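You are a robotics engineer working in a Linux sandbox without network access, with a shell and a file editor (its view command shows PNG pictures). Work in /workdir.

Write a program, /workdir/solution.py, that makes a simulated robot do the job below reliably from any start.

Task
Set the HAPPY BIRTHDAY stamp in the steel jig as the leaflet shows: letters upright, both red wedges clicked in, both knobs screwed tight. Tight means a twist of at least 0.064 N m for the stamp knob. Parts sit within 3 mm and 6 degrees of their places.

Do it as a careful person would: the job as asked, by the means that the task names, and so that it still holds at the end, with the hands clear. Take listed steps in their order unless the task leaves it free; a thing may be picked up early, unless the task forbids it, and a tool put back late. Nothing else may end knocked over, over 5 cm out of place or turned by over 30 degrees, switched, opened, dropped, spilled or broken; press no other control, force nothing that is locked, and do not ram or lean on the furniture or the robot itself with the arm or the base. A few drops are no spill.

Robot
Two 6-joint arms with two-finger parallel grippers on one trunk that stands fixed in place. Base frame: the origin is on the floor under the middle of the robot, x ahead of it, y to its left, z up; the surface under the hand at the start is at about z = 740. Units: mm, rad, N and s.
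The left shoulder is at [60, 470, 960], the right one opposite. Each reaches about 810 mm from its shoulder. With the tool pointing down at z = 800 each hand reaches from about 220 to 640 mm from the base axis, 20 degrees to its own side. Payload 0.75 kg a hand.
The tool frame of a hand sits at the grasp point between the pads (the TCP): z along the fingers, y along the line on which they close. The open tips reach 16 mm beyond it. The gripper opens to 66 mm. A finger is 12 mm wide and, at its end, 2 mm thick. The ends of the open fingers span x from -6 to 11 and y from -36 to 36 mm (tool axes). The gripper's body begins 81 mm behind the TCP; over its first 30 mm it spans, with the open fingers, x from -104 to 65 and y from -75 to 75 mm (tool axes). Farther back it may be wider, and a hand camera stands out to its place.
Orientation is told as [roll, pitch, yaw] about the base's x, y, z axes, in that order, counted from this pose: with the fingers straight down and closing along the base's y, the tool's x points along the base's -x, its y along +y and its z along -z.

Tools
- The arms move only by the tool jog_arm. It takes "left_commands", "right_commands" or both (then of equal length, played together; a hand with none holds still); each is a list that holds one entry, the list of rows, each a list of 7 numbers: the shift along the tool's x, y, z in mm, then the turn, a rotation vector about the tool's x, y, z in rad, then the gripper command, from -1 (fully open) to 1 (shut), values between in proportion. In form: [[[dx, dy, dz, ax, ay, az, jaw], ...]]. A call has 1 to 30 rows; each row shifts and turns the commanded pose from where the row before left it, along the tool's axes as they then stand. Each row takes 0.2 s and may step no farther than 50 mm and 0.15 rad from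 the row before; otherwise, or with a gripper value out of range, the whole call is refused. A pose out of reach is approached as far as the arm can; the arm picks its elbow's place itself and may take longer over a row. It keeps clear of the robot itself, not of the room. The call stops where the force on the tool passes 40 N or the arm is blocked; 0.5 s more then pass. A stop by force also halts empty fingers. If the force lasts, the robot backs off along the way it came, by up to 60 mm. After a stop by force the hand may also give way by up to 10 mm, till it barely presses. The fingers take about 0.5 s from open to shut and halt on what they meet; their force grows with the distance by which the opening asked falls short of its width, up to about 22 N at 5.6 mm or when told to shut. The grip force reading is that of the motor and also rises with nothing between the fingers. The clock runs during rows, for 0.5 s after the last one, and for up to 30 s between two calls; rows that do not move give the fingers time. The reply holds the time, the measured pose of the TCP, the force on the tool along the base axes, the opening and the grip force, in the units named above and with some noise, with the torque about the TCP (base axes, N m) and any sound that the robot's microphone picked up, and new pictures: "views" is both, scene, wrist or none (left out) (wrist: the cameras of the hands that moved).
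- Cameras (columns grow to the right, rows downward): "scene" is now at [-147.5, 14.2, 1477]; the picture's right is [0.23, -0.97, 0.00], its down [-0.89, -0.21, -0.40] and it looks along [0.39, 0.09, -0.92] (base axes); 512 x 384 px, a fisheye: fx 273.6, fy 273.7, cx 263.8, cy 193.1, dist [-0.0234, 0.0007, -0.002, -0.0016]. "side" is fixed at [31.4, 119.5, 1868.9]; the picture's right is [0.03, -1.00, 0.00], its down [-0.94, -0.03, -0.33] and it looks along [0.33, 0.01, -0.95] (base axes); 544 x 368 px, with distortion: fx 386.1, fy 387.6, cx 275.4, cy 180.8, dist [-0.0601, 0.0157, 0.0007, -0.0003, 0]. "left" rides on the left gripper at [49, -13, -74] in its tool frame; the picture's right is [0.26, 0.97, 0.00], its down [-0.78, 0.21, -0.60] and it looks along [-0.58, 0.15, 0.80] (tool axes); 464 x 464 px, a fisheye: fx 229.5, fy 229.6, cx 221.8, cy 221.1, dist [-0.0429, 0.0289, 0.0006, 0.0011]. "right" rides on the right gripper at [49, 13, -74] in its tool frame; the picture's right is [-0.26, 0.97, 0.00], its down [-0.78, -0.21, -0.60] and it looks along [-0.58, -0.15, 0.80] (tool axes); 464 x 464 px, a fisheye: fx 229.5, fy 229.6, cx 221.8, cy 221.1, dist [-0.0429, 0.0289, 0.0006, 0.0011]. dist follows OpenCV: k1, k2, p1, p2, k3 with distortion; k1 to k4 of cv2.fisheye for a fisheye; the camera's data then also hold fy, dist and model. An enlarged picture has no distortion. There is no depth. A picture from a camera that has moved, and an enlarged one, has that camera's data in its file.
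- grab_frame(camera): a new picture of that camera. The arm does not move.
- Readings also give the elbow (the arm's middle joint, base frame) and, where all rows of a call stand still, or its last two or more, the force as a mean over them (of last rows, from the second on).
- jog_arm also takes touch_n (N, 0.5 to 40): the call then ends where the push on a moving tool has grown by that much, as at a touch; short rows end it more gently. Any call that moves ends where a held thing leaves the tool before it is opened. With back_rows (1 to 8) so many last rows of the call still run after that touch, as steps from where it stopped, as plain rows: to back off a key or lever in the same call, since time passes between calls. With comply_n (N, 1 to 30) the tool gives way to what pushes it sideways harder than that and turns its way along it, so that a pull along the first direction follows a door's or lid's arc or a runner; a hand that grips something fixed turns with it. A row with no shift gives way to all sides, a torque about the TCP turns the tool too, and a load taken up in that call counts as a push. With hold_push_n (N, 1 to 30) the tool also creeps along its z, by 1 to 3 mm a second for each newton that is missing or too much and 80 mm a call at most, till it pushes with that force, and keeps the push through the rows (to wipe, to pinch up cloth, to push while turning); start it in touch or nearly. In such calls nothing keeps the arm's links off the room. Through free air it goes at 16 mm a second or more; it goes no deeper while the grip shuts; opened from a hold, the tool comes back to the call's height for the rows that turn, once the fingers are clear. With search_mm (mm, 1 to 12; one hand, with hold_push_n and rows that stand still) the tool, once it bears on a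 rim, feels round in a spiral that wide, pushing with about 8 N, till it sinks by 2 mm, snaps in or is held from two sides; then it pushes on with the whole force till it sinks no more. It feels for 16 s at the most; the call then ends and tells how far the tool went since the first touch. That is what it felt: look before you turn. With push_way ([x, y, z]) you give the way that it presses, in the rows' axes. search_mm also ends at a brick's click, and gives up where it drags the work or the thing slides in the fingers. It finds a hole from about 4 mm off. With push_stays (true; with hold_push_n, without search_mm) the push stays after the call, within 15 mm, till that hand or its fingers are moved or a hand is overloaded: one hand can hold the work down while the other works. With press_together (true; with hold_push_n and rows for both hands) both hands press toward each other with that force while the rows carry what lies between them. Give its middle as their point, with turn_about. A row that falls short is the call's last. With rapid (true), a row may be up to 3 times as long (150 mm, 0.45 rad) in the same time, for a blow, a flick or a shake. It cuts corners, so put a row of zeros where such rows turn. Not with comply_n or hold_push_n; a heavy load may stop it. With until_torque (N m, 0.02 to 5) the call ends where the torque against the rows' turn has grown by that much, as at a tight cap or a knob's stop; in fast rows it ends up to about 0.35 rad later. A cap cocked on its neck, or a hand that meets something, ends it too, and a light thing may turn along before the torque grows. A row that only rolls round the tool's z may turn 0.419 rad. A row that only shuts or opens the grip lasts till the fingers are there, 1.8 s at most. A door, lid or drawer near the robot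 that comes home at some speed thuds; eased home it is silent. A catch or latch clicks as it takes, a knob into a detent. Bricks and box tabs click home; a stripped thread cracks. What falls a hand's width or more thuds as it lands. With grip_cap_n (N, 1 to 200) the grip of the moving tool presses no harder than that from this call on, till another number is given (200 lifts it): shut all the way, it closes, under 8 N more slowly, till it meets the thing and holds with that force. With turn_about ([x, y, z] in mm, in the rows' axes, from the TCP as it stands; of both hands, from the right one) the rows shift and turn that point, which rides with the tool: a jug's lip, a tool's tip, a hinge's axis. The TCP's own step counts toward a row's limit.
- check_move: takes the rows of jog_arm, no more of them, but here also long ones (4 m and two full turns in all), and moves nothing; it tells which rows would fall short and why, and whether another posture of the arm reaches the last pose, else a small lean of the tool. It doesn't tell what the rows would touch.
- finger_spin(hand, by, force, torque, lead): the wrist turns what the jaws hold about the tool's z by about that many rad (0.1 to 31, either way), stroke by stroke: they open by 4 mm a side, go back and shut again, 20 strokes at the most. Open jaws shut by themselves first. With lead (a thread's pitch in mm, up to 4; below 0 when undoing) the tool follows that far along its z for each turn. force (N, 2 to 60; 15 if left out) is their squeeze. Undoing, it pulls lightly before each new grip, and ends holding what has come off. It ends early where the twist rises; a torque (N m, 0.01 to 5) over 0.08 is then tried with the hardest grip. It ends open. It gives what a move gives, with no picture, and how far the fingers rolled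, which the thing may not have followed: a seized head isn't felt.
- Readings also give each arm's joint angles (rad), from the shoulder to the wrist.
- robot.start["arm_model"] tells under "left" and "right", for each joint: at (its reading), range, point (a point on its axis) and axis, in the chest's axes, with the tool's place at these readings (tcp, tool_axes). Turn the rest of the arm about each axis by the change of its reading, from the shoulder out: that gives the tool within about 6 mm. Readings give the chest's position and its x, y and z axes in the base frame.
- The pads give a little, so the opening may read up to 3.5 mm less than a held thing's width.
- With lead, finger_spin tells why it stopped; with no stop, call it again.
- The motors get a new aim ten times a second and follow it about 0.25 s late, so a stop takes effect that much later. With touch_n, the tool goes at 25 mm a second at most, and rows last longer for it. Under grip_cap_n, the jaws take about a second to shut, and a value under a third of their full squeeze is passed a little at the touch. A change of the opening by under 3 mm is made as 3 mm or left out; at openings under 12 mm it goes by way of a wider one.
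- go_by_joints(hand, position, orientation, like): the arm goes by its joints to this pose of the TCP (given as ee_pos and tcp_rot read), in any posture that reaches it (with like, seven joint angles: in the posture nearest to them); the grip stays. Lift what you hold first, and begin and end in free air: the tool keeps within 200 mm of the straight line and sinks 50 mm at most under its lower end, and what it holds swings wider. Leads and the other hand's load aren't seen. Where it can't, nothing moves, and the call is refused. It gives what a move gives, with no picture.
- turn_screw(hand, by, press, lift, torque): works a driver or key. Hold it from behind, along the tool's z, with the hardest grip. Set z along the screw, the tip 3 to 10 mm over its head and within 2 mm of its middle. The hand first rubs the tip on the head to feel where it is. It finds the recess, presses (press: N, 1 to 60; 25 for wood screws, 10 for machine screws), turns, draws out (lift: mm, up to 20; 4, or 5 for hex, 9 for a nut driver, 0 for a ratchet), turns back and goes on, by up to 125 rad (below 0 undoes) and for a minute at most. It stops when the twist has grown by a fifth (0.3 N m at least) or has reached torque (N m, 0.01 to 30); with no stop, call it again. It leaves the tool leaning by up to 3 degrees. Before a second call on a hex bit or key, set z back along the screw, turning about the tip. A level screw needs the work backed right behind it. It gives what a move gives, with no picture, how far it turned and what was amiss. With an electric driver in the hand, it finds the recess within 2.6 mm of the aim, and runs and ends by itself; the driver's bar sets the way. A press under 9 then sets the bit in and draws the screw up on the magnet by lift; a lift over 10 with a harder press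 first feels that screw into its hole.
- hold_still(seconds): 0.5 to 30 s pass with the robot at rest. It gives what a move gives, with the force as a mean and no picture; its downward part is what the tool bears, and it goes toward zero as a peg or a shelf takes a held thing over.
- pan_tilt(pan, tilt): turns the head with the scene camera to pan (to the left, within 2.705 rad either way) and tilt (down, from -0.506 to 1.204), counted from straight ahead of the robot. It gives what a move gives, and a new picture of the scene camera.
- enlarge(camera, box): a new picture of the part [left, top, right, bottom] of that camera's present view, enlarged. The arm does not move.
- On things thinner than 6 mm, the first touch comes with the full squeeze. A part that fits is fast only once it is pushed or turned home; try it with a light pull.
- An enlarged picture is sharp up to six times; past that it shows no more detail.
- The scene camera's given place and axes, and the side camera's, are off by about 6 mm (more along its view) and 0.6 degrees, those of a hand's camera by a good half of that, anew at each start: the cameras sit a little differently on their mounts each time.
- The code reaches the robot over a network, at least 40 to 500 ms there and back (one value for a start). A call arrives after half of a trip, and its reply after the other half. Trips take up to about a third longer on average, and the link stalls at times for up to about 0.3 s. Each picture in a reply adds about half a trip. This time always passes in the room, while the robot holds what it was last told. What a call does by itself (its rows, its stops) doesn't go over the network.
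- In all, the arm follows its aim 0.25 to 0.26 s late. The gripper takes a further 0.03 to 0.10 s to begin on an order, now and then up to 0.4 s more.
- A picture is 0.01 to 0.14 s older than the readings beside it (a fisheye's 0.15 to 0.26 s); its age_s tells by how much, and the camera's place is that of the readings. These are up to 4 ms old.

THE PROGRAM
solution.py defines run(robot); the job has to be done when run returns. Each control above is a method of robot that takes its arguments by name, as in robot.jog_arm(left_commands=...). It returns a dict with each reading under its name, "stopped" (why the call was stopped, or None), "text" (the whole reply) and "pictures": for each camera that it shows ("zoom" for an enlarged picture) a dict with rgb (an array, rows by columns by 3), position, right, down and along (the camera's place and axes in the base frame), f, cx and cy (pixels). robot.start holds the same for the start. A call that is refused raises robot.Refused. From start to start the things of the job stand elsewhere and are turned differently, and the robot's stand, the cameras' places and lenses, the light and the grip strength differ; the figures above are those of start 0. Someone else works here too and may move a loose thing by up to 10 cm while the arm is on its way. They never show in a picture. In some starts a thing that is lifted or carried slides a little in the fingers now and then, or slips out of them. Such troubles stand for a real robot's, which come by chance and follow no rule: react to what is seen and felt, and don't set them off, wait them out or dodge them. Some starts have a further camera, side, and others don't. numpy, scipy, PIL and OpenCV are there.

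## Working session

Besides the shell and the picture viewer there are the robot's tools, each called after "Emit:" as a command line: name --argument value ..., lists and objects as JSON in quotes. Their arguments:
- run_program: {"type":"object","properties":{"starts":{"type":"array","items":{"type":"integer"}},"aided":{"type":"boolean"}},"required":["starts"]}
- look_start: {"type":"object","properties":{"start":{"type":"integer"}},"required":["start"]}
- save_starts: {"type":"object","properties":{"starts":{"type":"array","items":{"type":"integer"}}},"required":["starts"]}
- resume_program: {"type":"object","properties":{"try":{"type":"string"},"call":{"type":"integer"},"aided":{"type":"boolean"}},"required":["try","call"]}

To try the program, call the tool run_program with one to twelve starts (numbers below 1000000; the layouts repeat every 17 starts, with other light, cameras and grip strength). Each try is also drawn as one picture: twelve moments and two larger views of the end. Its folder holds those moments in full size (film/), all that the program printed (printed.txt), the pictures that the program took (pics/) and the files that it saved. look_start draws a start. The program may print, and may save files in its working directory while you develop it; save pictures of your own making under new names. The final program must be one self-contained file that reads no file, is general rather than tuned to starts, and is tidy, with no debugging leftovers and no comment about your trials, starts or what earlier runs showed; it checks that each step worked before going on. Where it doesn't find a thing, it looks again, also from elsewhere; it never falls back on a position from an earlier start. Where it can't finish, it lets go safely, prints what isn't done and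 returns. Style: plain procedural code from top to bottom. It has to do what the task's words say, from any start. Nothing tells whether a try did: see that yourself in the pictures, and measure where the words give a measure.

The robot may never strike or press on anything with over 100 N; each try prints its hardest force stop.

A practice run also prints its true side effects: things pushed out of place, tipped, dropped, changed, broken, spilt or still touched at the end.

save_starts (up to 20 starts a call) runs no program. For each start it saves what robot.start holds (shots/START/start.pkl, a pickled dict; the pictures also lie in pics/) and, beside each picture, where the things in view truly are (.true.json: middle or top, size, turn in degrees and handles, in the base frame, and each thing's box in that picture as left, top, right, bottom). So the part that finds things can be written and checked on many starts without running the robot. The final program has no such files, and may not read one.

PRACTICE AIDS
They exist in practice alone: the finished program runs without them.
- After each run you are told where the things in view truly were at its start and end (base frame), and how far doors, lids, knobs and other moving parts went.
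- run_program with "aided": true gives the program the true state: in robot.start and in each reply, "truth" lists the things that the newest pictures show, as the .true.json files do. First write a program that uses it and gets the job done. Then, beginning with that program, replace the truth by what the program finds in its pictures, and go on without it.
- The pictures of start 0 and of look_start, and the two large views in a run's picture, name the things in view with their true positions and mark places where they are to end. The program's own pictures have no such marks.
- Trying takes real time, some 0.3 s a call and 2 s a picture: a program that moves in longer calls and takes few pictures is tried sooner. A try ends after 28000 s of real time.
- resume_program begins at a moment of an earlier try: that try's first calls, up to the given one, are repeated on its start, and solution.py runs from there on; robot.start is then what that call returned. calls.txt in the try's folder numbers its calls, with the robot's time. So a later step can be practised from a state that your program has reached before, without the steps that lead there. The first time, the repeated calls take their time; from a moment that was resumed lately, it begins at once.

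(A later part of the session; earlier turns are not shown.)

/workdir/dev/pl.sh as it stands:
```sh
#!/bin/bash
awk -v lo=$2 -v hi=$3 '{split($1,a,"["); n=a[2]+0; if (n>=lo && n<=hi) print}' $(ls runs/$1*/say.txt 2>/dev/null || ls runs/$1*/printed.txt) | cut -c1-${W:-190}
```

```bash
cd /workdir; cat src/pa*.py src/pb*.py
```

```text
# ---------------------------------------------------------------- measuring with a hand's camera

def finger_solids(side):
    (tip_xs, root_xs), (tip_ys, root_ys), (tip_z, root_z) = FINGER
    root = block(root_xs, side * np.array(root_ys), (root_z,))
    return [np.vstack([root, end]) for end in (block(tip_xs, side * np.array(tip_ys), (tip_z,)),
                                               block((-22, 33), (9 * side, 26 * side), (-62,)))]


FINGER_FACES = {side: [faces_of(solid) for solid in finger_solids(side)] for side in (-1, 1)}
ON_TABLE = (3, 3, 1, 0.4, 0.4, 5)
IN_HAND = (2, 0.4, 2, 0.7, 5, 0.7)


def apart(thing, other):
    return norm(middle_of(thing) - middle_of(other))


def end_for_end(thing):
    middle = thing.kind.shape.middle
    return thing.pose @ rigid(middle, np.pi * X) @ rigid(-middle)


def screens_near(cell, thing):
    return [(faces, other.pose, 0.3) for other in cell.things for faces in other.kind.shape.faces
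            if other is not thing and not other.doubtful
            and apart(thing, other) < thing.kind.radius + other.kind.radius + 40]


def measure(cell, arm, view, thing, spread, axes=None):
    """Fit a thing's pose in a hand's view. Keeps it and returns the share of edges found if that is enough, else 0."""
    screens = [(faces, arm.tool @ rigid(side * arm.width / 2 * Y), 0.7)
               for side, solids in FINGER_FACES.items() for faces in solids]
    pose, share = fit([view], thing.kind.shape, thing.pose, spread, axes, screens + screens_near(cell, thing))
    if share < 0.4:
        return 0.0
    thing.pose = pose
    if thing is arm.load:
        arm.hold = inv(arm.tool) @ pose
    return share


def view_on(cell, arm, thing):
    return hand_view(cell, arm, around(middle_of(thing), min(thing.kind.radius + 18, 90)))


def misread(view, thing):
    """Whether a view shows a stamp to have another sign, or to be turned another way, than it was taken to."""
    seen = thing_of(thing.kind, thing.pose)
    if thing.sign is None or not identify(view, seen, 2, 90) or seen.lead < 0.03:
        return False
    return seen.sign != thing.sign or (seen.sign != FLOWER and seen.pose[:3, 0] @ thing.pose[:3, 0] < 0.5)


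def doubt(thing, reason):
    """Mark a part as one to be looked for anew, and give the trouble that this is."""
    thing.set, thing.doubtful, thing.examined = False, True, False
    return Trouble(f'the {thing.kind.name} {reason}')


def confirm(cell, arm, thing):
    """Measure a part before it is gripped, and make sure that it lies as the plan took it to."""
    view = view_on(cell, arm, thing)
    spread = np.multiply(ON_TABLE, (1, 1, 1, 1, 1, 0.3) if thing.kind is FRAME else 1)
    share = measure(cell, arm, view, thing, spread)
    if thing.kind is WEDGE and not thing.examined:
        pose, thing.pose = thing.pose, end_for_end(thing)
        reversed_share, red = measure(cell, arm, view, thing, spread), colours_in(view)['red']
        first, second = (silhouette(view, WEDGE.shape.solids, trial) > 0 for trial in (pose, thing.pose))
        if reversed_share > max(share + 2 * ((second != red).sum() - (first != red).sum()) / first.sum(), 0.6):
            thing.examined = True
            raise Trouble('the wedge lies the other way round')
        thing.pose = pose
    if share < (0.4 if thing.examined else 0.55) or misread(view, thing):
        raise doubt(thing, 'is not as it was seen')


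def see_load(cell, arm, view):
    """Measure how the hand holds its load."""
    spread = np.multiply(IN_HAND, (1, 1, 1, 1, 0.4, 1) if arm.load.kind is FRAME else 1)
    share = 0.0
    for width in (1, 3):
        before = arm.hold
        found = measure(cell, arm, view, arm.load, width * spread, arm.tool)
        arm.hold, share = (arm.hold, found) if found > share + 0.1 else (before, share)
        arm.load.pose = arm.tool @ arm.hold
        if share > 0.8:
            break
    return share


def check_load(cell, arm, view=None):
    if arm.width < 8:
        raise Trouble(f'the {arm.load.kind.name} has slipped out of the fingers')
    if not see_load(cell, arm, view or view_on(cell, arm, arm.load)):
        raise Trouble(f'the {arm.load.kind.name} is not seen between the fingers')


def slants():
    """Many turns of a hand that points more or less down."""
    spin, lean, roll = np.random.default_rng(2).uniform(0, (360, 60, 360), (2500, 3)).T * DEG
    return about(Z, spin) @ about(Y, lean) @ about(Z, roll) @ DOWN


def go_to_best(cell, tools, costs):
    """Take an open hand to the cheapest of these poses that has room to spare. Returns its arm and the pose."""
    choices = []
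    for arm in cell.arms:
        joints = joints_for(arm, tools)
        totals = costs + strain(joints) + 0.3 * arm.parked
        best = [k for k in np.argsort(totals)[:300] if np.isfinite(totals[k])]
        gaps = arm_clearance(arm, joints[best], WIDE_OPEN, obstacles(cell), 13)
        choices += [(totals[k], arm, tools[k]) for k, gap in zip(best, gaps) if gap > 12]
    if not choices:
        raise Trouble('no hand can get to a place')
    _, arm, tool = min(choices, key=lambda choice: choice[0])
    arm.opening = WIDE_OPEN
    travel(cell, arm, tool)
    return arm, tool


def look_at(cell, point, way, distance, reach):
    """A view of what is within reach of a point, by a hand that is a distance off and sees it from about this way."""
    tools = rigid(point) @ slants() @ rigid(-distance * Z)
    sights = unit(carry(tools, (49, 0, -74)) - point)
    arm, _ = go_to_best(cell, tools, 4 * norm(sights - unit(way), axis=1))
    return hand_view(cell, arm, around(point, reach))


# ---------------------------------------------------------------- picking up and putting down

def take(cell, move):
    """Look at a part from above it, grip it and lift it."""
    arm, thing = move.arm, move.thing
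    arm.opening = WIDE_OPEN
    travel(cell, arm, hover(thing.pose @ move.approach))
    confirm(cell, arm, thing)
    tool = thing.pose @ move.approach
    lift = max(TABLE + 3 - carry(tool, block(FINGER[0][0], (-15, 15), FINGER[2][:1]))[:, 2].min(), 0)
    tool = raised(tool, lift)
    thing.examined = False
    set_jaws(cell, arm, min(move.width + 2 * move.gap, WIDE_OPEN))
    glide(cell, arm, hover(tool), raised(tool, 18))
    settle(cell, arm, raised(tool, 9), 2.0)
    settle(cell, arm, tool, 1.3)
    set_jaws(cell, arm, 0.0)
    if not -4.5 < arm.width - move.width < move.gap:
        raise doubt(thing, 'is not between the fingers')
    arm.load, arm.hold = thing, rigid(-lift * tool[2, :3]) @ inv(move.grasp)
    glide(cell, arm, hover(tool))
    check_load(cell, arm)


def rise(cell, arm):
    """Lift a hand that is low down straight up, as far as the arm can."""
    if carry(arm.goal, FINGERTIP)[2] < TABLE + 70:
        way = line(arm.goal, hover(arm.goal), 8)
        glide(cell, arm, *way[np.isfinite(joints_for(arm, way)).all(1)][-1:], touching=True)


def let_go(cell, arm, gap=JAW_GAP):
    """Open the jaws and lift the hand clear."""
    ease(cell, arm)
    arm.load = None
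    set_jaws(cell, arm, min(arm.width + 2 + 2 * gap, WIDE_OPEN) if arm.opening == 0 else arm.opening)
    rise(cell, arm)
    set_jaws(cell, arm, WIDE_OPEN)


def check_room(cell, arm, pose):
    """Make sure that the hand, as it now holds its load, can put it in a pose."""
    joints = joints_for(arm, (pose @ inv(arm.hold))[None])
    if not np.isfinite(joints).all() or arm_clearance(arm, joints, arm.width + 6, obstacles(cell, arm.load), 1) < -1.5:
        raise Trouble(f'the {arm.load.kind.name} has shifted too far in the fingers')


def set_down(cell, arm, target):
    thing, tool = arm.load, target @ inv(arm.hold)
    glide(cell, arm, hover(tool), raised(tool, 8))
    settle(cell, arm, raised(tool, 3), 2.0)
    glide(cell, arm, raised(tool, -2))
    let_go(cell, arm)
    thing.pose = target


def put_down(cell, arm, target):
    travel(cell, arm, hover(target @ inv(arm.hold)))
    check_load(cell, arm)
    check_room(cell, arm, target)
    set_down(cell, arm, target)


def put_aside(cell, arm):
    """Put the load down at any free place, however it is held."""
    thing = arm.load
    see_load(cell, arm, view_on(cell, arm, thing))
    as_held = Record(grasps=inv(arm.hold)[None], widths=np.array([arm.width + 1]))
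    for rests in (None, [resting(thing.kind.shape, thing.pose)]):
        stages, fees = stages_for(cell, thing, rests)
        poses = stages[:, None] @ thing.kind.twins
        costs = grasp_costs(arm, as_held, poses, obstacles(cell, thing), JAW_GAP)[..., 0] + fees[:, None]
        if np.isfinite(costs).any():
            target = poses.reshape(-1, 4, 4)[costs.argmin()]
            travel(cell, arm, hover(target @ inv(arm.hold)))
            return set_down(cell, arm, target)
    raise Trouble(f'there is no place to put the {thing.kind.name} down')


def free_hands(cell):
    """After a trouble, leave both hands empty, open and clear of things."""
    for arm in cell.arms:
        if arm.load:
            ease(cell, arm)
            rise(cell, arm)
            if arm.width > 8:
                put_aside(cell, arm)
            else:
                cell.things.remove(arm.load)
        if arm.opening < WIDE_OPEN:
            let_go(cell, arm)


def make_room(cell, thing):
    """Move the loose neighbour away that most hinders the gripping of a part."""
    def hindrance(other):
        freed = np.isfinite(pick_costs(cell, thing, obstacles(cell, thing, other))[0]).any()
        return apart(thing, other) + 150 * (other.sign in cell.homes) + 200 * (not freed)

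    near = [other for other in loose(cell) if other is not thing and not other.doubtful and apart(thing, other) < 150]
    if np.isfinite(pick_costs(cell, thing, obstacles(cell, thing, *near))[0]).any():
        for other in sorted(near, key=hindrance):
            move = plan_move(cell, other)
            if move:
                cell.shifted.add(other.sign)
                take(cell, move)
                return put_down(cell, move.arm, move.target)
    raise doubt(thing, 'cannot be reached')


def bring(cell, parts, goal=None, extra=0.0):
    """Get the handiest of some parts into the hand that can put it in a goal, or else in any free place.

    It goes by way of the table if need be. Returns that arm and the pose to put the part in.
    """
    for _ in range(7):
        moves = [move for move in (plan_move(cell, thing, goal, extra) for thing in parts) if move]
        if not moves:
            make_room(cell, parts[0])
            continue
        move = min(moves, key=lambda move: move.cost)
        take(cell, move)
        if move.last:
            return move.arm, move.target
        put_down(cell, move.arm, move.target)
        parts = [move.thing]
    raise Trouble(f'there is no way to bring the {parts[0].kind.name}')


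# ---------------------------------------------------------------- keeping track of the parts

ROWS = {SLOT_MIDDLE: FLOWER + 'HAPPY' + FLOWER, -SLOT_MIDDLE: 'BIRTHDAY'}
PARTS = Counter([('stamp', sign) for row in ROWS.values() for sign in row]
                + [(name, None) for name in ('frame', 'wedge', 'wedge', 'knob', 'knob')])


def loose(cell):
    return [thing for thing in cell.things if not thing.set and thing.kind not in (JIG, LEAFLET)]


def lacking(cell):
    """The names of the parts, and of the spare stamps, that are not accounted for."""
    wanted = PARTS + Counter(('stamp', sign) for sign in cell.homes)
    found = Counter((thing.kind.name, thing.sign) for thing in cell.things if not thing.doubtful)
    return {name for name, _ in wanted - found}


def near_jig(cell, thing, margin):
    """Whether a part comes within a margin of the jig, seen from above."""
    corners = carry(inv(cell.jig.pose) @ thing.pose, thing.kind.shape.corners)
    return thing.kind is not FRAME and (np.abs(corners[:, :2]) < (127 + margin, 53 + margin)).all(1).any()


def look_again(cell):
    """Survey the table with the head camera, keeping what the hands have found out about parts that lie as before."""
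    earlier = loose(cell)
    known = [thing for thing in cell.things if thing not in earlier]
    found = survey(head_view(cell), cell.bounds, known)
    cell.things = known + found
    cell.jig = next((thing for thing in cell.things if thing.kind is JIG), None)
    if cell.jig is None:
        raise Trouble('the jig is not found')
    for thing in loose(cell):
        thing.doubtful = near_jig(cell, thing, 0) or thing.kind in STAMPS and not (thing.sign and upright(thing))
    for old in earlier:
        same = [thing for thing in found if thing.kind.name == old.kind.name and apart(old, thing) < old.kind.radius / 2]
        for thing in same[:1]:
            thing.doubtful |= old.doubtful
            if old.examined:
                vars(thing).update(vars(old))
        if not same and old.doubtful and near_jig(cell, old, 0):
            cell.things.append(old)


def scan(cell, spot):
    """The unknown things that a hand's camera shows round a spot on the table."""
    view = look_at(cell, spot, Z, 170, 150)
    for arm, side in itertools.product([arm for arm in cell.arms if not arm.parked], (-1, 1)):
        fingers = silhouette(view, finger_solids(side), arm.tool @ rigid(side * arm.width / 2 * Y))
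        view.rgb = np.where(cv2.dilate(fingers, np.ones((15, 15), np.uint8))[..., None], 255, view.rgb)
    found = survey(view, np.clip([spot[:2] - 150, spot[:2] + 150], *cell.bounds), cell.things)
    for thing in found:
        thing.doubtful = True
    return found


def pose_in(cell, views, thing):
    """The kind and pose of a part, however it lies, that best fit some views, and the share of its edges found."""
    middle, screens = middle_of(thing), screens_near(cell, thing)
    if thing.kind is not FRAME:
        places, scores = middle + level_grid(*[np.arange(-24, 25, 3)] * 2, 0).reshape(-1, 1, 3), 0
        places = places + np.multiply.outer(np.arange(-15, 37, 3), Z)
        for view in views:
            free = colours_in(view)['red' if thing.kind is WEDGE else 'wood']
            for other in cell.things:
                if other is not thing and not other.doubtful and other.kind not in (JIG, FRAME, LEAFLET):
                    claim(view, free, other)
            blur = 10 * view.focal[0] / norm(middle - origin(view.pose))
            scores = scores + sample(cv2.GaussianBlur(free.astype(np.float32), (0, 0), blur), project(view, places))
        middle = places.reshape(-1, 3)[(scores - norm(places - middle, axis=2) / 300).argmax()]
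    turns = rigid(middle, GUESSES[:200, 3:] * (0.08 if thing.kind is FRAME else 1.4)) @ rigid(-origin(thing.pose))
    trials = [(kind, turn @ thing.pose @ rigid(-kind.shape.middle), 0)
              for kind in (STAMPS if thing.kind in STAMPS else [thing.kind]) for turn in turns]
    for spread, keep in ((4, 20), (3, 6), (1.5, 1)):
        spread = np.repeat([spread, spread * 60 / thing.kind.radius], 3)
        trials = [(kind, *fit(views, kind.shape, pose, spread, None, screens)) for kind, pose, _ in trials]
        trials = sorted(trials, key=lambda trial: -trial[2])[:keep]
    return trials[0]


def read_stamp(cell, stamp, views):
    """Read a stamp that may have its top at either end. Unread, it is taken to have its top at the lower end."""
    stamp.sign, stamp.lead = None, 0.0
    for closer in (False, False, True, True):
        way = stamp.pose[:3, 2]
        if closer and way[2] > -0.5:
            views = [look_at(cell, carry(stamp.pose, STAMP_HEIGHT * Z), way + 0.7 * Z, 70, 35)]
        if any([identify(view, stamp, 2, 90) for view in views]):
            return
        stamp.pose = end_for_end(stamp)
    if stamp.pose[2, 2] > 0:
        stamp.pose = end_for_end(stamp)


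def examine(cell, thing):
    """Look closely at a part from two sides, and strike it off if it is not there. A stamp on its face is turned up."""
    for _ in range(3):
        side = cell.random.uniform(0, 2 * np.pi)
        views = [look_at(cell, middle_of(thing), carry(about(Z, side + turn), (0.55, 0, 1)), 50 + thing.kind.radius,
                         thing.kind.radius + 30) for turn in (0, np.pi)]
        thing.kind, thing.pose, share = pose_in(cell, views, thing)
        twice = any(apart(thing, other) < 8 for other in cell.things if other is not thing and not other.doubtful
                    and other.kind.name == thing.kind.name)
        if share < 0.5 or twice:
            return cell.things.remove(thing)
        thing.doubtful, thing.examined = False, True
        if thing.kind in STAMPS:
            read_stamp(cell, thing, views)
        if thing.sign or thing.kind not in STAMPS:
            return
        thing.doubtful = True
        put_down(cell, *bring(cell, [thing]))


def take_stock(cell):
    """Account for all parts: by the head camera, then by the hands' cameras. What has fallen on the jig is taken off."""
    look_again(cell)
    spots = [origin(cell.jig.pose), *level_grid((330, 600), range(-480, 500, 240), TABLE).reshape(-1, 3)]
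    while lacking(cell):
        unsure = [thing for thing in loose(cell) if thing.kind.name in lacking(cell) and not thing.examined
                  and (thing.doubtful or not spots)]
        if unsure:
            examine(cell, min(unsure, key=lambda thing: thing.lead))
        elif spots:
            cell.things += scan(cell, spots.pop(0))
        else:
            break
    cell.things = [thing for thing in cell.things if not (thing.doubtful and near_jig(cell, thing, 0))]
    for thing in loose(cell):
        if thing.sign and ('stamp', thing.sign) not in PARTS and upright(thing):
            cell.homes.setdefault(thing.sign, thing.pose)
        if near_jig(cell, thing, -1):
            put_down(cell, *bring(cell, [thing]))
    cell.unsure = False


def find(cell, name, sign=None):
    """The loose parts of this name and sign."""
    if cell.unsure:
        take_stock(cell)
    parts = [thing for thing in loose(cell) if (thing.kind.name, thing.sign) == (name, sign) and not thing.doubtful]
    if not parts:
        raise Trouble(f'no {name} {sign} is found' if sign else f'no {name} is found')
    return parts
```

```bash
cd /workdir; cat src/pc*.py src/pz*.py; cat dev/build.sh dev/hook.py dev/hook2.py dev/res.sh
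```

```text
# ---------------------------------------------------------------- the leaflet's steps

SLOT_SLACK = 7.5
THREAD_TOP, PITCH, STROKE_STEP = 23.0, 1.0, 0.1
KNOB_SPREAD = (1, 1, 2, 1.5, 1.5, 0.1)


def fetch_hemmed_in(cell):
    """Move out those parts that the hands could no longer get at once the jig is filled."""
    for name, sign in PARTS:
        for thing in find(cell, name, sign):
            boxes = obstacles(cell, *[other for other in loose(cell) if other.sign not in cell.homes])
            boxes += boxes_of([thing_of(FINISHED, raised(cell.jig.pose, JIG_HEIGHT))])
            if thing.kind is not FRAME and pick_costs(cell, thing, boxes)[0].min() > 6:
                put_down(cell, *bring(cell, [thing]))


def sits_at(pose, place, slack, degrees=5.0):
    """Whether a pose is within a slack along each axis, and within some degrees, of a place."""
    error = inv(place) @ pose
    return (np.abs(origin(error)) < slack).all() and norm(turn_of(error)) < degrees * DEG


def set_frame(cell):
    """Lower the frame between the jig's stops, feeling for the way in if it lands on one of them."""
    arm, goal = bring(cell, find(cell, 'frame'), raised(cell.jig.pose, JIG_HEIGHT))
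    frame = arm.load
    travel(cell, arm, raised(goal @ inv(arm.hold), 45))
    check_load(cell, arm)
    check_room(cell, arm, goal)
    tool = goal @ inv(arm.hold)
    for radius in 3 * (0, 2, 4):
        if radius == 0:
            glide(cell, arm, raised(tool, 25), raised(tool, 16), touching=True)
            settle(cell, arm, raised(tool, 12), 1.0)
            glide(cell, arm, raised(tool, 3), stride=2.5)
        feel_round(cell, arm, raised(tool, max(-miss(arm, tool)[2] - 7, -1)), radius)
        check_load(cell, arm)
        say('  LOWER', radius, origin(inv(goal) @ frame.pose), turn_of(inv(goal) @ frame.pose) / DEG)
        if sits_at(frame.pose, goal, (6, 6, 2), 1.5):
            break
    let_go(cell, arm)
    if not measure(cell, arm, view_on(cell, arm, frame), frame, (2, 2, 2, 1, 1, 1)):
        raise doubt(frame, 'is not seen on the jig')
    if not sits_at(frame.pose, goal, (5, 5, 3), 1.6):
        frame.examined = True
        raise Trouble('the frame does not sit in the jig')
    frame.set = True
    cell.frame, cell.seat = frame, rigid((*origin(frame.pose)[:2], goal[2, 3]), heading(frame.pose) * Z)


def see_frame(cell, arm, view):
    cell.frame.pose = cell.seat
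    if not measure(cell, arm, view, cell.frame, (1.5, 1.5, 1.5, 0.3, 0.3, 0.4)):
        raise Trouble('the frame is not seen in the jig')


def see_both(cell, arm):
    """Measure the load and the frame in one picture."""
    view = hand_view(cell, arm, around(carry(arm.load.pose, 8 * Z), 48))
    check_load(cell, arm, view)
    see_frame(cell, arm, view)


def see_in_frame(cell, arm, thing, place, slack, spread=(2, 1, 2, 1, 2, 2)):
    """Make sure that a part sits at a place in the frame's axes. Returns its pose in these."""
    view = hand_view(cell, arm, around(carry(cell.seat @ place, thing.kind.shape.middle), 48))
    see_frame(cell, arm, view)
    thing.pose = cell.frame.pose @ place
    seen = measure(cell, arm, view, thing, spread, cell.frame.pose) and not misread(view, thing)
    say('  IN FRAME', origin(inv(cell.frame.pose) @ thing.pose) - origin(place), turn_of(inv(cell.frame.pose @ place) @ thing.pose) / DEG)
    if seen and sits_at(thing.pose, cell.frame.pose @ place, slack):
        return inv(cell.frame.pose) @ thing.pose
    thing.pose = cell.frame.pose @ place
    if thing.set and cell.failures < 2:
        raise Trouble(f'the {thing.kind.name} is not seen in its place')
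    raise doubt(thing, 'does not sit in its place')


def slot_costs(kind, height, least, best, most):
    """Further costs for the grasps that put a part into a slot.

    The right hand does it, closing across the slot and leaning in from the arrows' end.
    """
    lean = np.arctan2(-kind.grasps[:, 0, 2], -kind.grasps[:, 2, 2]) / DEG
    fine = ((np.abs(kind.grasps[:, 1, 1]) > 0.9) & (np.abs(carry(kind.grasps, FINGERTIP)[:, 2] - height) < 1)
            & (lean > least) & (lean < most) & ((kind.grasps[:, 0, 0] > 0) | (kind is WEDGE)))
    return [np.full(len(lean), np.inf), np.where(fine, ((lean - best) / 25) ** 2, np.inf)]


def enter_slot(cell, arm, place):
    """Put the load into a slot at a place in the frame's axes. Returns the tool's pose for that place.

    The load goes in tilted, its low edge first. That edge slides to the slot's wall, and then the load is righted.
    """
    def tool_for(height, shift=0.0, tilt=0.0):
        edge = rigid(origin(place) - 10 * Y)
        tilted = edge @ rigid((0, shift, height), tilt * DEG * X) @ inv(edge)
        return cell.frame.pose @ tilted @ place @ inv(arm.hold)

    travel(cell, arm, tool_for(48))
    for _ in range(3):
        for height in (10, 5):
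            see_both(cell, arm)
            check_room(cell, arm, cell.frame.pose @ place)
            settle(cell, arm, tool_for(FRAME_HEIGHT + height, 1.8, 6), 1.8, origin(arm.hold))
        glide(cell, arm, tool_for(FRAME_HEIGHT - 4.5, 1.8, 6), tool_for(FRAME_HEIGHT - 5.5, -2.5, 6),
              tool_for(FRAME_HEIGHT - 9, -1), stride=2.5)
        if miss(arm, tool_for(FRAME_HEIGHT - 4), origin(arm.hold))[2] > 0:
            glide(cell, arm, tool_for(0), stride=4, touching=True)
            if miss(arm, tool_for(4), origin(arm.hold))[2] > 0:
                return tool_for(0)
        glide(cell, arm, tool_for(FRAME_HEIGHT + 14), touching=True)
    raise Trouble(f'the {arm.load.kind.name} does not go into its slot')


def hover_over(cell, thing):
    """Take an open hand, pointing down as nearly as it can, over a part in the frame. Returns its arm and pose."""
    tools = rigid(carry(thing.pose, 68 * Z)) @ slants() @ rigid(-FINGERTIP)
    return go_to_best(cell, tools, 6 * np.arccos(-tools[:, 2, 2]))


def set_stamp(cell, y, number):
    """Put a row's next stamp in at the slot's free end, and slide the row along to make room for what follows."""
    row, lengths = cell.rows[y], [24 if sign == FLOWER else 16 for sign in ROWS[y]] + [0]
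    slide = lengths[number + 1] + SLOT_SLACK
    ends = SLOT_END - SLOT_SLACK - slide - np.cumsum(lengths[number::-1])[::-1]
    places = [rigid((end + length / 2, y, 0)) for end, length in zip(ends, lengths)]
    if number < len(row) and row[number].set:
        arm, _ = hover_over(cell, row[number])
    else:
        stamps = find(cell, 'stamp', ROWS[y][number])
        costs = slot_costs(stamps[0].kind, 23, 14, 24, 46)
        arm, goal = bring(cell, stamps, cell.seat @ rigid(slide * X) @ places[-1], costs)
        stamp, tool = arm.load, enter_slot(cell, arm, inv(cell.seat) @ goal)
        way = -cell.frame.pose[:3, 0]
        tool = rigid(slide * way) @ tool
        glide(cell, arm, rigid(way) @ tool, stride=4, touching=True)
        short = way @ miss(arm, tool, origin(arm.hold))
        if short > 1:
            glide(cell, arm, rigid(min(short + 1.5, 7) * way) @ tool, stride=4, touching=True)
        let_go(cell, arm, 3.5)
        stamp.set, row[number:] = True, [stamp]
        for other, place in zip(row, places):
            other.pose = cell.seat @ place
    see_in_frame(cell, arm, row[number], places[-1], (6, 3, 4.5))


def set_wedge(cell, y):
    """Put a wedge in at a row's end, and press it down with the shut fingers till it clicks."""
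    if not (y in cell.wedges and cell.wedges[y][0].set):
        wedges = find(cell, 'wedge')
        arm, goal = bring(cell, wedges, cell.seat @ rigid((SLOT_END - SLOT_SLACK, y, 0)), slot_costs(WEDGE, 28, 20, 45, 60))
        wedge, place, cell.clicks = arm.load, inv(cell.seat) @ goal, 0
        enter_slot(cell, arm, place)
        wedge.set, wedge.pose, cell.wedges[y] = True, goal, (wedge, raised(place, 1))
        let_go(cell, arm, 3.5)
    wedge, place = cell.wedges[y]
    if cell.clicks:
        return
    arm, tool = hover_over(cell, wedge)
    see_in_frame(cell, arm, wedge, place, (3.5, 2.5, 4.5))
    tool = rigid(carry(wedge.pose, 39.5 * Z) - carry(tool, FINGERTIP)) @ tool
    set_jaws(cell, arm, 0.0)
    glide(cell, arm, raised(tool, 25), raised(tool, 10))
    settle(cell, arm, raised(tool, 4), 1.5)
    reply = glide(cell, arm, raised(tool, -1))
    for force in range(5, 31, 4):
        if cell.clicks or norm(reply[arm.name + '_ft_force']) > 31:
            break
        reply = follow(cell, arm, np.tile(joints_for(arm, arm.goal), (3, 1)), push=force)
        say('PRESS', force, miss(arm, tool), reply[arm.name + '_ft_force'], turn_of(tool @ inv(arm.tool)) / DEG)
    ease(cell, arm)
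    glide(cell, arm, raised(tool, 30), touching=True)
    set_jaws(cell, arm, WIDE_OPEN)
    if not cell.clicks:
        raise Trouble('the wedge has not clicked')


def mount_knob(cell, x):
    """Stand a knob on a stud."""
    knobs = find(cell, 'knob')
    by_head = np.where(KNOB.widths < 30, 0, np.inf)
    arm, goal = bring(cell, knobs, cell.seat @ rigid((x, 0, THREAD_TOP)), [by_head, by_head])
    knob, place = arm.load, inv(cell.seat) @ raised(goal, -THREAD_TOP)

    def tool_for(height):
        return cell.frame.pose @ raised(place, height) @ inv(arm.hold)

    def is_on():
        return miss(arm, tool_for(STUD_TOP - 2.5), origin(arm.hold))[2] > 0

    travel(cell, arm, tool_for(55))
    for _ in range(4):
        for height in (8, 3):
            see_both(cell, arm)
            check_room(cell, arm, goal)
            settle(cell, arm, tool_for(STUD_TOP + height), 1.2, origin(arm.hold))
        glide(cell, arm, tool_for(THREAD_TOP - 2), stride=2.5)
        for radius in (1.2, 2.2):
            if not is_on():
                feel_round(cell, arm, tool_for(THREAD_TOP - 2), radius)
        if is_on():
            let_go(cell, arm)
            see_in_frame(cell, arm, knob, raised(place, THREAD_TOP), 3.0, KNOB_SPREAD)
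            knob.set, cell.knobs[x] = True, knob
            return
        glide(cell, arm, tool_for(STUD_TOP + 12), touching=True)
    raise Trouble('the knob does not go onto its stud')


def stroke_at(cell, knob, stud):
    """The arm that can best turn a knob on a stud, and its tool's poses along a clockwise stroke, in the stud's axes."""
    choices, boxes = [], obstacles(cell, knob)
    for arm, lean in itertools.product(cell.arms, range(-40, 41, 5)):
        grasps = about(Z, -STROKE_STEP * np.arange(130)) @ rigid(33 * Z, lean * DEG * Y) @ DOWN @ rigid(-FINGERTIP)
        low, high = (joints_for(arm, raised(stud, height) @ grasps) for height in (FRAME_HEIGHT, THREAD_TOP + 28))
        fine = (strain(low) < 0.65) & (strain(high) < 0.95)
        fine[fine] = arm_clearance(arm, low[fine], 44, boxes, 6) > 5
        runs, count = ndimage.label(fine[:-1] & fine[1:] & (np.abs(np.diff(low, axis=0)).max(1) < 0.3))
        for steps in (np.flatnonzero(runs == run + 1) for run in range(count)):
            spare = max(len(steps) - 30, 0) // 2
            steps = steps[spare:spare + 30]
            if len(steps) > 7:
                choices.append((abs(lean) / 12 + 20 / (len(steps) - 3) + strain(low[steps]).max(), arm, grasps[steps]))
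    if not choices:
        raise Trouble('no hand can turn the knob')
    return min(choices, key=lambda choice: choice[0])[1:]


def turn_once(cell, arm, path):
    """Grip a knob, turn it along a path till its twist rises, let go and turn back.

    Returns the turn and the twist that the wrist bore at its end.
    """
    def twist_in(reply):
        return arm.tool[:3, 2] @ reply[arm.name + '_moment']

    def reached():
        return norm(path - arm.joints, axis=1).argmin()

    settle(cell, arm, tool_at(arm, path[0]), 1.5)
    set_jaws(cell, arm, 0.0)
    if not 23 < arm.width < 31:
        raise Trouble('the fingers have not got the knob')
    reply = follow(cell, arm, path[:-4], push=4, until_torque=0.1)
    if reply['stopped']:
        reply = follow(cell, arm, np.vstack([arm.joints, path[reached() + 1:][:3]]), push=4)
    twist = -twist_in(reply)
    if twist > 0.12:
        say('  twist', twist)
        twist = min(twist, -twist_in(follow(cell, arm, np.vstack([arm.joints, path[reached() + 1:][:1]]), push=4)))
    steps = reached()
    ease(cell, arm)
    set_jaws(cell, arm, 44)
    follow(cell, arm, np.vstack([joints_for(arm, arm.goal), path[steps::-1]]))
    return steps * STROKE_STEP, twist


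def set_knob(cell, x):
    """Put a knob on a stud, and turn it stroke by stroke till it is down and has twice taken a firm twist."""
    if not (x in cell.knobs and cell.knobs[x].set):
        mount_knob(cell, x)
    knob, stud = cell.knobs[x], cell.seat @ rigid(x * X)
    arm, stroke = stroke_at(cell, knob, stud)
    say('STROKE', arm.name, len(stroke), np.arccos(min(1, -stroke[0, 2, 2])) / DEG)
    arm.opening = WIDE_OPEN
    travel(cell, arm, raised(stud, THREAD_TOP + 28) @ stroke[0])
    arm.opening = 44
    height, turned, twists = (inv(stud) @ knob.pose)[2, 3], 0.0, [0.05]
    while turned < 9 * 2 * np.pi and len(twists) < 120:
        height = see_in_frame(cell, arm, knob, rigid((x, 0, height)), 4.0, KNOB_SPREAD)[2, 3]
        say('  height %.2f turned %.1f twist %.2f' % (height, turned, twists[-1]))
        if height < FRAME_HEIGHT + 1.3 and np.median(twists[-3:]) > np.median(twists) + 0.11:
            return let_go(cell, arm)
        sunk = np.arange(len(stroke)) * STROKE_STEP * PITCH / (2 * np.pi)
        turn, twist = turn_once(cell, arm, joints_for(arm, raised(cell.frame.pose @ rigid((x, 0, height)) @ stroke, -sunk)))
        turned += turn
        twists.append(twist)
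    raise Trouble('the knob does not get tight')


# ---------------------------------------------------------------- the job

def restore_spares(cell):
    """Put back a spare stamp that the hands have moved, or that a falling part has toppled or spun round."""
    take_stock(cell)
    for stamp in loose(cell):
        home = cell.homes.get(stamp.sign)
        if home is not None and not sits_at(stamp.pose, home, 25, 22):
            if stamp.sign in cell.shifted or not upright(stamp) or sits_at(stamp.pose, home, 25, 180):
                put_down(cell, *bring(cell, [stamp], home))


def check_rows(cell):
    """Read the finished rows once more with the head camera."""
    view = head_view(cell)
    for stamp in itertools.chain(*cell.rows.values()):
        say('final', stamp.sign, likeness(view, stamp.pose, [stamp.sign], 4).max())
        if likeness(view, stamp.pose, [stamp.sign], 4).max() < 0.6:
            raise Trouble(f'the stamp {stamp.sign} is not seen in its place')


def attempt(cell, step, *arguments):
    """Try a step till it has worked, starting over with free hands and a new look after each trouble."""
    for cell.failures in range(8):
        try:
            if cell.failures:
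                free_hands(cell)
            step(cell, *arguments)
            return True
        except (Trouble, cell.robot.Refused, ValueError, IndexError) as trouble:
            say('TROUBLE', trouble, '' if isinstance(trouble, Trouble) else traceback.format_exc())
            cell.trouble, cell.unsure = str(trouble), True
    return False


def withdraw(cell):
    free_hands(cell)
    park(cell, *cell.arms)


def run(robot):
    cell = Record(robot=robot, arms=[arm_of(robot.start, name) for name in SIDES], head_error=np.eye(4),
                  bounds=((200, -640), (900, 700)), things=[], unsure=True, homes={}, shifted=set(),
                  jig=None, frame=None, seat=None, rows={y: [] for y in ROWS}, wedges={}, knobs={}, clicks=0,
                  random=np.random.default_rng(0), failures=0, trouble=None)
    steps = [('calibrating', calibrate), ('getting the parts within reach', fetch_hemmed_in),
             ('putting the frame into the jig', set_frame)]
    steps += [(f'setting {sign} in {row}', set_stamp, y, k) for y, row in ROWS.items() for k, sign in enumerate(row)]
    steps += [(f'clicking the wedge in after {row}', set_wedge, y) for y, row in ROWS.items()]
    steps += [(f'screwing the {name} knob tight', set_knob, -side * STUD_X) for name, side in SIDES.items()]
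    steps += [('leaving the spare stamps as they were', restore_spares), ('checking the rows', check_rows)]
    while steps and attempt(cell, *steps[0][1:]):
        steps.pop(0)
    if steps:
        print(f'Stopped because {cell.trouble}. Not done: ' + '; '.join(step[0] for step in steps))
    if not attempt(cell, withdraw):
        print(f'The hands are not clear because {cell.trouble}.')
#!/bin/bash
# usage: build.sh [checkpoint.bin [experiment.py]]
cd /workdir
python3 - "$@" <<'P'
import glob,sys,base64
s=''.join(open(f).read() for f in sorted(glob.glob('src/p*.py')))
h=open('dev/hook.py').read().replace("exec(open('/workdir/dev/hook2.py').read())",open('dev/hook2.py').read())
if len(sys.argv)>1: h=h.replace("RESUME = None #RESUME","RESUME = %r"%base64.b64encode(open(sys.argv[1],'rb').read()))
if len(sys.argv)>2: h+=open(sys.argv[2]).read()
open('solution.py','w').write(s+h)
compile(s+h,'solution.py','exec')
P


# ======== development hook
import pickle, time, traceback, copy
np.set_printoptions(suppress=True, linewidth=220, precision=2)
DEV = Record(step=0, log=[], calls=0, t=0.0, moves=[], cell=None, truth=None, n=0, t0=time.time())
class _Spy:
    def __init__(s, robot): s.r = robot; s.start = robot.start; s.Refused = robot.Refused
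    def __getattr__(s, name):
        f = getattr(s.r, name)
        def g(**kw):
            DEV.calls += 1
            r = f(**kw)
            DEV.t = r.get('time_s', DEV.t)
            if r.get('truth'): DEV.truth = r['truth']
            if name not in ('enlarge', 'grab_frame'): DEV.log.append((DEV.calls, name, kw, {k: v for k, v in r.items() if k not in ('pictures', 'text', 'truth')}))
            odd = [l for l in r['text'].split('\n') if not l.startswith(('stops so far', 'time_s', 'left_', 'right_', 'chest', 'head pan', 'left joints', 'right joints'))]
            if name not in ('enlarge', 'grab_frame', 'pan_tilt') and (odd or r['stopped']): say('REPLY', name, {k: v for k, v in kw.items() if 'commands' not in k}, r['stopped'], odd)
            return r
        return g
def say(*a):
    with open('say.txt', 'a') as f: print(f'[{DEV.calls} {DEV.t:.0f}s]', *a, file=f)
def _wrap(name, after=None, before=None):
    f = globals().get(name)
    if f is None: return
    def g(*a, **k):
        b = before(*a, **k) if before else None
        r = f(*a, **k)
        if after: after(r, b, *a, **k)
        return r
    globals()[name] = g
def _keep(name, x):
    with open(name, 'wb') as f: _P(f).dump(x)
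def _state(cell):
    return {k: v for k, v in vars(cell).items() if k != 'robot'}
def _adjust_before(cell, head, shots, fingers, stamps, reach):
    if reach == 50: _keep('cal.pkl', (_state(cell), head, shots, fingers, stamps, DEV.truth0))
_wrap('adjust', lambda r, b, cell, *a: say('adjust', a[-1], r, *[(arm.offsets / DEG, origin(inv(arm.nominal_mount) @ arm.mount), turn_of(inv(arm.nominal_mount) @ arm.mount) / DEG) for arm in cell.arms]) if a[-1] == 4 else None, _adjust_before)
_wrap('follow', lambda r, b, cell, arm, path, *a, **k: DEV.moves.append((arm.name, DEV.calls, *b, path[-1].copy(), arm.joints.copy(), arm.lean.copy(), len(path), bool(k), bool(arm.load))), lambda cell, arm, path, *a, **k: (arm.joints.copy(), arm.lean.copy()))
def _surveyed(r, b, view, *a):
    things = r
    say('survey', {k: sum(t.kind.name == k for t in things) for k in ('leaflet', 'jig', 'frame', 'wedge', 'knob')}, ''.join(sorted((t.sign or '?') + ('' if upright(t) else '_') for t in things if t.kind.name == 'stamp')), [(t.kind.name, t.sign, middle_of(t).round()) for t in things if t.kind in STAMPS and not (t.sign and upright(t))])
    if DEV.truth:
        c = np.array([middle_of(t)[:2] for t in things])
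        e = np.array([c[norm(c - t['centre'][:2], axis=1).argmin()] - t['centre'][:2] for t in DEV.truth if 'centre' in t])
        say('  vs truth', np.median(e, 0), np.sort(norm(e, axis=1))[-4:])
    _draw(view, [(t.kind.shape, t.pose) for t in things], [], 'survey')
_wrap('survey', _surveyed)
def _draw(view, items, screens, tag):
    im = (255 * (view.rgb[..., ::-1] / 255.) ** 0.75).astype(np.uint8).copy()
    for k, (shape, pose) in enumerate(items):
        for u in project(view, carry(pose, shape.points[edges_in_view(view, shape, pose, list(screens))])):
            cv2.circle(im, tuple(np.round(u * 16).astype(int)), 18, (0, 255, 255), -1, cv2.LINE_AA, 4)
    DEV.n += 1
    cv2.imwrite(f'v{DEV.calls:04d}_{DEV.n:03d}_{tag}.jpg', im, [cv2.IMWRITE_JPEG_QUALITY, 88])
_wrap('head_view', before=lambda cell: setattr(DEV, 'cell', cell))
import io, base64, zlib
_KINDS = dict(L=LETTER_STAMP, F=FLOWER_STAMP, FRAME=FRAME, WEDGE=WEDGE, KNOB=KNOB, JIG=JIG, LEAFLET=LEAFLET)
_KINDS['Record'] = Record
class _P(pickle.Pickler):
    def persistent_id(s, o): return next((k for k, v in _KINDS.items() if v is o), None)
    def reducer_override(s, o): return (Record, (), vars(o)) if isinstance(o, Record) else NotImplemented
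class _U(pickle.Unpickler):
    def persistent_load(s, k): return _KINDS[k]
    def find_class(s, m, n): return Record if n == 'SimpleNamespace' else super().find_class(m, n)
def _dump(cell):
    for arm in cell.arms: arm.lens.rgb = np.zeros(arm.lens.rgb.shape, np.uint8)
    b = io.BytesIO(); _P(b).dump((DEV.step, DEV.calls, _state(cell))); return zlib.compress(b.getvalue())
RESUME = None #RESUME
if RESUME:
    RESUME = _U(io.BytesIO(zlib.decompress(base64.b64decode(RESUME)))).load()
    arm_of = lambda *a: None
_attempt = attempt
def attempt(cell, step, *a):
    DEV.step += 1
    if RESUME:
        if DEV.step < RESUME[0]: return True
        if DEV.step == RESUME[0]:
            vars(cell).update(RESUME[2]); DEV.calls = RESUME[1]; DEV.cell = cell
            for arm in cell.arms: vars(arm).setdefault('push', 0.0)
            if 'experiment' in globals():
                experiment(cell); raise SystemError('experiment over')
    open('ck%04d_%02d.bin' % (DEV.calls, DEV.step), 'wb').write(_dump(cell))
    say('STEP', DEV.step, step.__name__, *a)
    return _attempt(cell, step, *a)
exec(open('/workdir/dev/hook2.py').read())
_run = run
def run(robot):
    DEV.truth0 = robot.start.get('truth')
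    try:
        _run(_Spy(robot))
    except Exception:
        traceback.print_exc(file=__import__('sys').stdout)
    finally:
        say('end; real %.0f s' % (time.time() - DEV.t0))
        _keep('moves.pkl', DEV.moves); _keep('log.pkl', DEV.log)
        if DEV.cell:
            DEV.step += 1; open('ck%04d_%02d.bin' % (DEV.calls, DEV.step), 'wb').write(_dump(DEV.cell))
_fit = fit
def fit(views, shape, pose, spread, axes=None, screens=()):
    r = _fit(views, shape, pose, spread, axes, screens)
    DEV.fit = (views, shape, pose, spread, axes, screens, r)
    return r
def _measured(ok, b, cell, arm, view, thing, spread, axes=None):
    _, shape, pose, _, _, screens, (p, share) = DEV.fit
    A = np.eye(3) if axes is None else axes[:3, :3]
    tag = thing.kind.name + (thing.sign or '').replace('*', 'f') + ('H' if thing is arm.load else '')
    say('  fit', arm.name[0], tag, 'share %.2f' % share, (carry(p, shape.middle) - carry(pose, shape.middle)) @ A, turn_of(p @ inv(pose)) @ A / DEG, 'z %.1f w %.1f' % (p[2, 3] - TABLE, arm.width))
    _draw(view, [(shape, p)], screens, tag)
    _keep(f'f{DEV.calls:04d}_{DEV.n:03d}.pkl', (cv2.imencode('.png', view.rgb)[1], {k: v for k, v in vars(view).items() if k != 'rgb'}, thing.kind.name, thing.sign, pose, spread, axes, screens, p, share))
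_wrap('measure', _measured)
def _planned(m, b, cell, thing, *a):
    say('PLAN', thing.kind.name, thing.sign, origin(thing.pose)[:2].round(), m and (m.arm.name, 'tilt %.0f' % (np.arccos(-(thing.pose @ m.approach)[2, 2]) / DEG), m.width, round(float(m.gap), 1), bool(m.last), origin(m.target)[:2].round(), round(float(m.cost), 1)))
_wrap('plan_move', _planned)
_wrap('settle', lambda r, b, cell, arm, tool, tol, point=FINGERTIP: say('    settle', DEV.calls - b, miss(arm, tool, point), turn_of(tool @ inv(arm.tool)) / DEG) if DEV.calls - b > 3 else None, lambda *a: DEV.calls)
_wrap('glide', lambda r, b, cell, arm, *tools, **k: say('    glide', len(tools), 'miss', miss(arm, tools[-1], origin(arm.hold)), turn_of(tools[-1] @ inv(arm.tool)) / DEG, r[arm.name + '_ft_force']) if arm.load and (len(tools) > 2 or k.get('touching')) else None)
def _posed(r, b, cell, views, thing):
    say('  POSE', r[0].name, 'share %.2f' % r[2], carry(r[1], r[0].shape.middle), 'was', middle_of(thing), 'axes z', r[1][2, :3], 'cpu %.0f' % (time.process_time() - b))
    for view in views: _draw(view, [(r[0].shape, r[1])], screens_near(cell, thing), 'pose')
    _keep(f'e{DEV.calls:04d}.pkl', (_state(cell), views, thing, r))
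_wrap('pose_in', _posed, lambda *a: time.process_time())
_wrap('read_stamp', lambda r, b, cell, stamp, views: say('  READ', stamp.sign, '%.2f' % stamp.lead, stamp.pose[2, :3]))
_wrap('put_aside', before=lambda cell, arm: say('  ASIDE', arm.load.kind.name))
_wrap('make_room', before=lambda cell, thing: say('  MAKE ROOM', thing.kind.name, thing.sign))
#!/bin/bash
for r in "$@"; do echo "== $(basename $r) snaps $(grep -c snap $r/say.txt) lower $(grep -c LOWER $r/say.txt) knobs $(grep -B1 -E "STEP 2[23]" $r/say.txt | grep -E "height" | sed 's/.*height//; s/turned //; s/twist //' | tr '\n' '|') $(cat $r/printed.txt | head -3 | cut -c1-200)"; grep -E "TROUBLE|POSE|ASIDE|MAKE ROOM|Traceback|Error|REPLY" $r/say.txt | grep -vE "torque grew|heard: snap'\]" | cut -c1-170 | head -${N:-12}; done
```

```bash
cd /workdir; cat dev/t_log.py dev/t_entry.py; python3 dev/t_log.py runs/028_start128 960 980; W=150 dev/pl.sh 028_start128 955 985
```

```text
exec(open('dev/lib.py').read())
np.set_printoptions(precision=1)
L=pickle.load(open(sys.argv[1]+'/log.pkl','rb')); lo,hi=int(sys.argv[2]),int(sys.argv[3])
prev=None
for c,name,kw,r in L:
    if lo<=c<=hi and name=='jog_arm':
        n='right' if 'right_commands' in kw else 'left'
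        rows=np.array(kw[n+'_commands'][0]); T=np.eye(4)
        for row in rows: T=T@rigid(row[:3],row[3:6])
        R=read_tool(prev,n) if prev else np.eye(4)
        print(c,r['time_s'],n[0],len(rows),'aim+',R[:3,:3]@origin(T),'moved',origin(read_tool(r,n))-origin(R),'z',r[n+'_ee_pos'][2],'F',r[n+'_ft_force'],'w',r[n+'_width'],r['stopped'] or '', {k:v for k,v in kw.items() if 'comm' not in k} or '')
    prev=r
import re,glob,sys,numpy as np,os
np.set_printoptions(suppress=True,precision=1,linewidth=200)
R={}
for run in sorted(sum([glob.glob(a) for a in sys.argv[1:]],[])):
    f=run+'/say.txt' if os.path.exists(run+'/say.txt') else run+'/printed.txt'
    L=open(f).read().split('\n'); out=[]
    for k,l in enumerate(L):
        m=re.search(r'STEP \d+ (\S+) ?(\S*) ?(\S*)',l)
        if m: step=m.groups()
        if 'glide 3' in l:
            v=[float(x) for x in re.findall(r'-?\d+\.\d*',l.split('miss')[1])]
            w=[float(x) for x in re.findall(r'-?\d+\.\d*',L[k+1].split('miss')[1])] if 'miss' in L[k+1] else [0,0,0]
            bad=v[2]<-5 or w[2]<-4
            R.setdefault(step[:2],[]).append(bad)
            if bad: out.append(f'{step[0][4:]}{step[1]}/{step[2]}@{l.split()[0][1:]} {np.array(v[:3])}'+(f' {np.array(w[:3])}' if v[2]>=-5 else ''))
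    print(run[5:],*out,sep='  ')
for k,v in R.items(): print(k,len(v),sum(v))
960 1764.9 l 3 aim+ [-0.5 -1.6 -0.2] moved [-0.9 -1.4 -0.1] z 816.5 F [-17.5, 17.5, 0.5] w 44.5  
961 1766.5 l 4 aim+ [0. 0. 0.] moved [0.1 0.  0. ] z 816.5 F [-2.6, 3.7, 4.5] w 26.4  
962 1772.4 l 18 aim+ [-1.8  1.1 -6.6] moved [-0.6 -2.3  0. ] z 816.5 F [8.3, -8.1, 11.4] w 26.4  {'until_torque': 0.1}
963 1773.8 l 4 aim+ [ 2.8 -4.4 18.8] moved [-0.6 -1.   4.2] z 820.7 F [-15.6, 14.7, -2.6] w 26.2  
964 1775.4 l 4 aim+ [0. 0. 0.] moved [ 0.5 -0.3 -2.7] z 818.0 F [10.0, -9.9, 0.8] w 44.3  
965 1779.8 l 19 aim+ [ -1.4   3.6 -12. ] moved [ 1.2  3.2 -2.8] z 815.2 F [6.6, -4.5, 2.4] w 44.3  
967 1781.3 l 3 aim+ [ 4.3 -1.5 24.6] moved [-1.8  0.7  0. ] z 815.2 F [13.7, -14.1, -4.2] w 44.3  
968 1782.6 l 3 aim+ [ -2.2   4.5 -22.5] moved [ 2.9 -0.2  3.2] z 818.4 F [-15.2, 14.1, 1.3] w 44.3  
969 1783.8 l 3 aim+ [ 1.  -4.9 21.3] moved [-1.7  1.  -5.9] z 812.5 F [17.7, -15.8, -4.3] w 44.3  
970 1785.0 l 3 aim+ [ 0.8 -1.9  6.5] moved [ 0.8 -1.7  6.8] z 819.3 F [1.2, 0.1, -4.7] w 44.3  
971 1786.3 l 3 aim+ [ -1.9   4.5 -16.9] moved [ -2.1   1.5 -11. ] z 808.3 F [17.2, -16.8, -0.9] w 44.3  
972 1787.7 l 4 aim+ [-0.4  1.3 -5. ] moved [ 3.7 -1.3 15. ] z 823.3 F [-17.0, 16.0, 1.1] w 44.3  
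973 1788.9 l 3 aim+ [ 1.4 -3.2 16.3] moved [ -2.6   1.  -10.2] z 813.1 F [12.7, -11.9, -4.5] w 44.3  
974 1790.2 l 3 aim+ [ 1.4 -0.9  6. ] moved [ 1.1 -1.5  7.3] z 820.4 F [21.2, -20.5, -2.9] w 44.3  
975 1791.4 l 3 aim+ [ -6.2   6.6 -33.6] moved [-0.5  2.9 -9. ] z 811.4 F [-10.8, 10.3, 0.7] w 44.3  
976 1792.6 l 3 aim+ [-0.2 -3.4  7.6] moved [ 0.3 -3.6  8.6] z 820.0 F [-9.4, 9.8, 2.0] w 44.3  
977 1793.8 l 3 aim+ [ 2.9 -2.6 15.8] moved [ 1.7 -2.4  8.4] z 828.4 F [6.0, -5.2, 1.6] w 44.3  
978 1795.3 l 4 aim+ [0. 0. 0.] moved [ 0.   0.  -0.3] z 828.1 F [8.4, -9.1, 1.4] w 44.3  
979 1797.1 l 6 aim+ [ 1.7 -1.6 39.8] moved [-1.3  0.6 19. ] z 847.1 F [10.6, -10.4, -4.6] w 44.3  
980 1798.7 l 4 aim+ [0. 0. 0.] moved [0.3 0.  1.5] z 848.6 F [14.3, -13.8, -3.1] w 65.9  
[959 1763s]   fit l frame share 0.87 [-0.69  0.98 -0.49] [0.4  0.19 0.  ] z 7.6 w 44.5
[959 1763s]   fit l knob share 0.90 [-0.68 -0.11 -0.93] [ 0.2  -0.37 -0.  ] z 28.8 w 44.5
[959 1763s]   IN FRAME [-0.53 -0.03 -0.92] [ 0.2  -0.37 -0.  ]
[959 1763s]   height 20.53 turned 8.0 twist 0.04
[966 1780s]   fit l frame share 0.95 [-0.25  1.19 -0.61] [ 0.19 -0.07  0.14] z 7.5 w 44.3
[966 1780s]   fit l knob share 0.94 [-0.23 -0.01  0.29] [-0.08 -0.17 -0.  ] z 28.6 w 44.3
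[966 1780s]   IN FRAME [-0.16 -0.05  0.29] [-0.08 -0.17 -0.  ]
[966 1780s]   height 20.82 turned 9.6 twist -0.04
[976 1793s] TROUBLE the left hand does not get where it is sent 
[980 1799s] STROKE left 21 4.999999999999918
[982 1800s]   fit l frame share 0.84 [-0.93  0.77 -0.06] [ 0.14  0.38 -0.09] z 8.0 w 65.9
[982 1800s]   fit l knob share 0.96 [-0.46 -0.26 -0.04] [ 0.41 -0.15 -0.  ] z 28.7 w 65.9
[982 1800s]   IN FRAME [-0.4  -0.1  -0.04] [ 0.41 -0.15 -0.  ]
[982 1800s]   height 20.49 turned 0.0 twist 0.05
```

```bash
cd /workdir; python3 dev/t_entry.py 'runs/02[5-8]*' | cut -c1-200 | head -70; grep -h "settle" runs/02[5-8]*/say.txt | awk '{print $4}' | sort -n | uniq -c
```

```text
025_start101  stamp21.0/1@133 [-0.9 -0.4 -2. ] [-1.3 -2.7 -4.4]  stamp21.0/4@263 [-0.7 -0.4 -2.2] [-1.2 -2.3 -5.6]  stamp-21.0/5@616 [-0.8  1.  -3.5] [-1.4 -0.2 -4.6]
025_start102  stamp21.0/0@111 [ -6.   -3.  -14.5]  stamp21.0/0@117 [ -4.2  -2.5 -15.3]  stamp21.0/0@123 [ -5.4  -4.4 -14.3]  stamp21.0/1@195 [ 0.1  0.  -1.1] [ 0.3 -1.8 -4.5]  stamp-21.0/3@657 [ -5.4 
025_start103
025_start104  stamp21.0/5@290 [ 0.2 -0.8 -3.1] [-0.3 -2.4 -5.5]
026_start105
026_start106  wedge21.0/@644 [-5.1 -1.6 -9.2]
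026_start107
026_start108
026_start109
026_start110
026_start111  wedge-21.0/@925 [-3.6 -1.1 -9.6]
026_start112  wedge21.0/@763 [-4.9 -2.  -9. ]  wedge21.0/@770 [-3.2 -1.5 -9.1]
027_start113
027_start114
027_start115
027_start116
027_start117
027_start118
027_start119
027_start126
028_start120
028_start121
028_start122  wedge21.0/@735 [-3.2 -2.5 -8.6]  wedge21.0/@743 [-4.8 -1.9 -8.7]  wedge21.0/@750 [-1.2 -0.9 -3.1] [-0.2 -1.5 -4.1]
028_start123  wedge21.0/@633 [-4.  -1.9 -8.7]
028_start124
028_start125
028_start127
028_start128
028_start129
028_start130
028_start131
028_start132
('set_stamp', '21.0') 224 7
('set_stamp', '-21.0') 251 2
('set_wedge', '21.0') 38 7
('set_wedge', '-21.0') 33 2
    128 4
    100 5
     53 6
     29 7
     12 8
      4 9
      3 10
```

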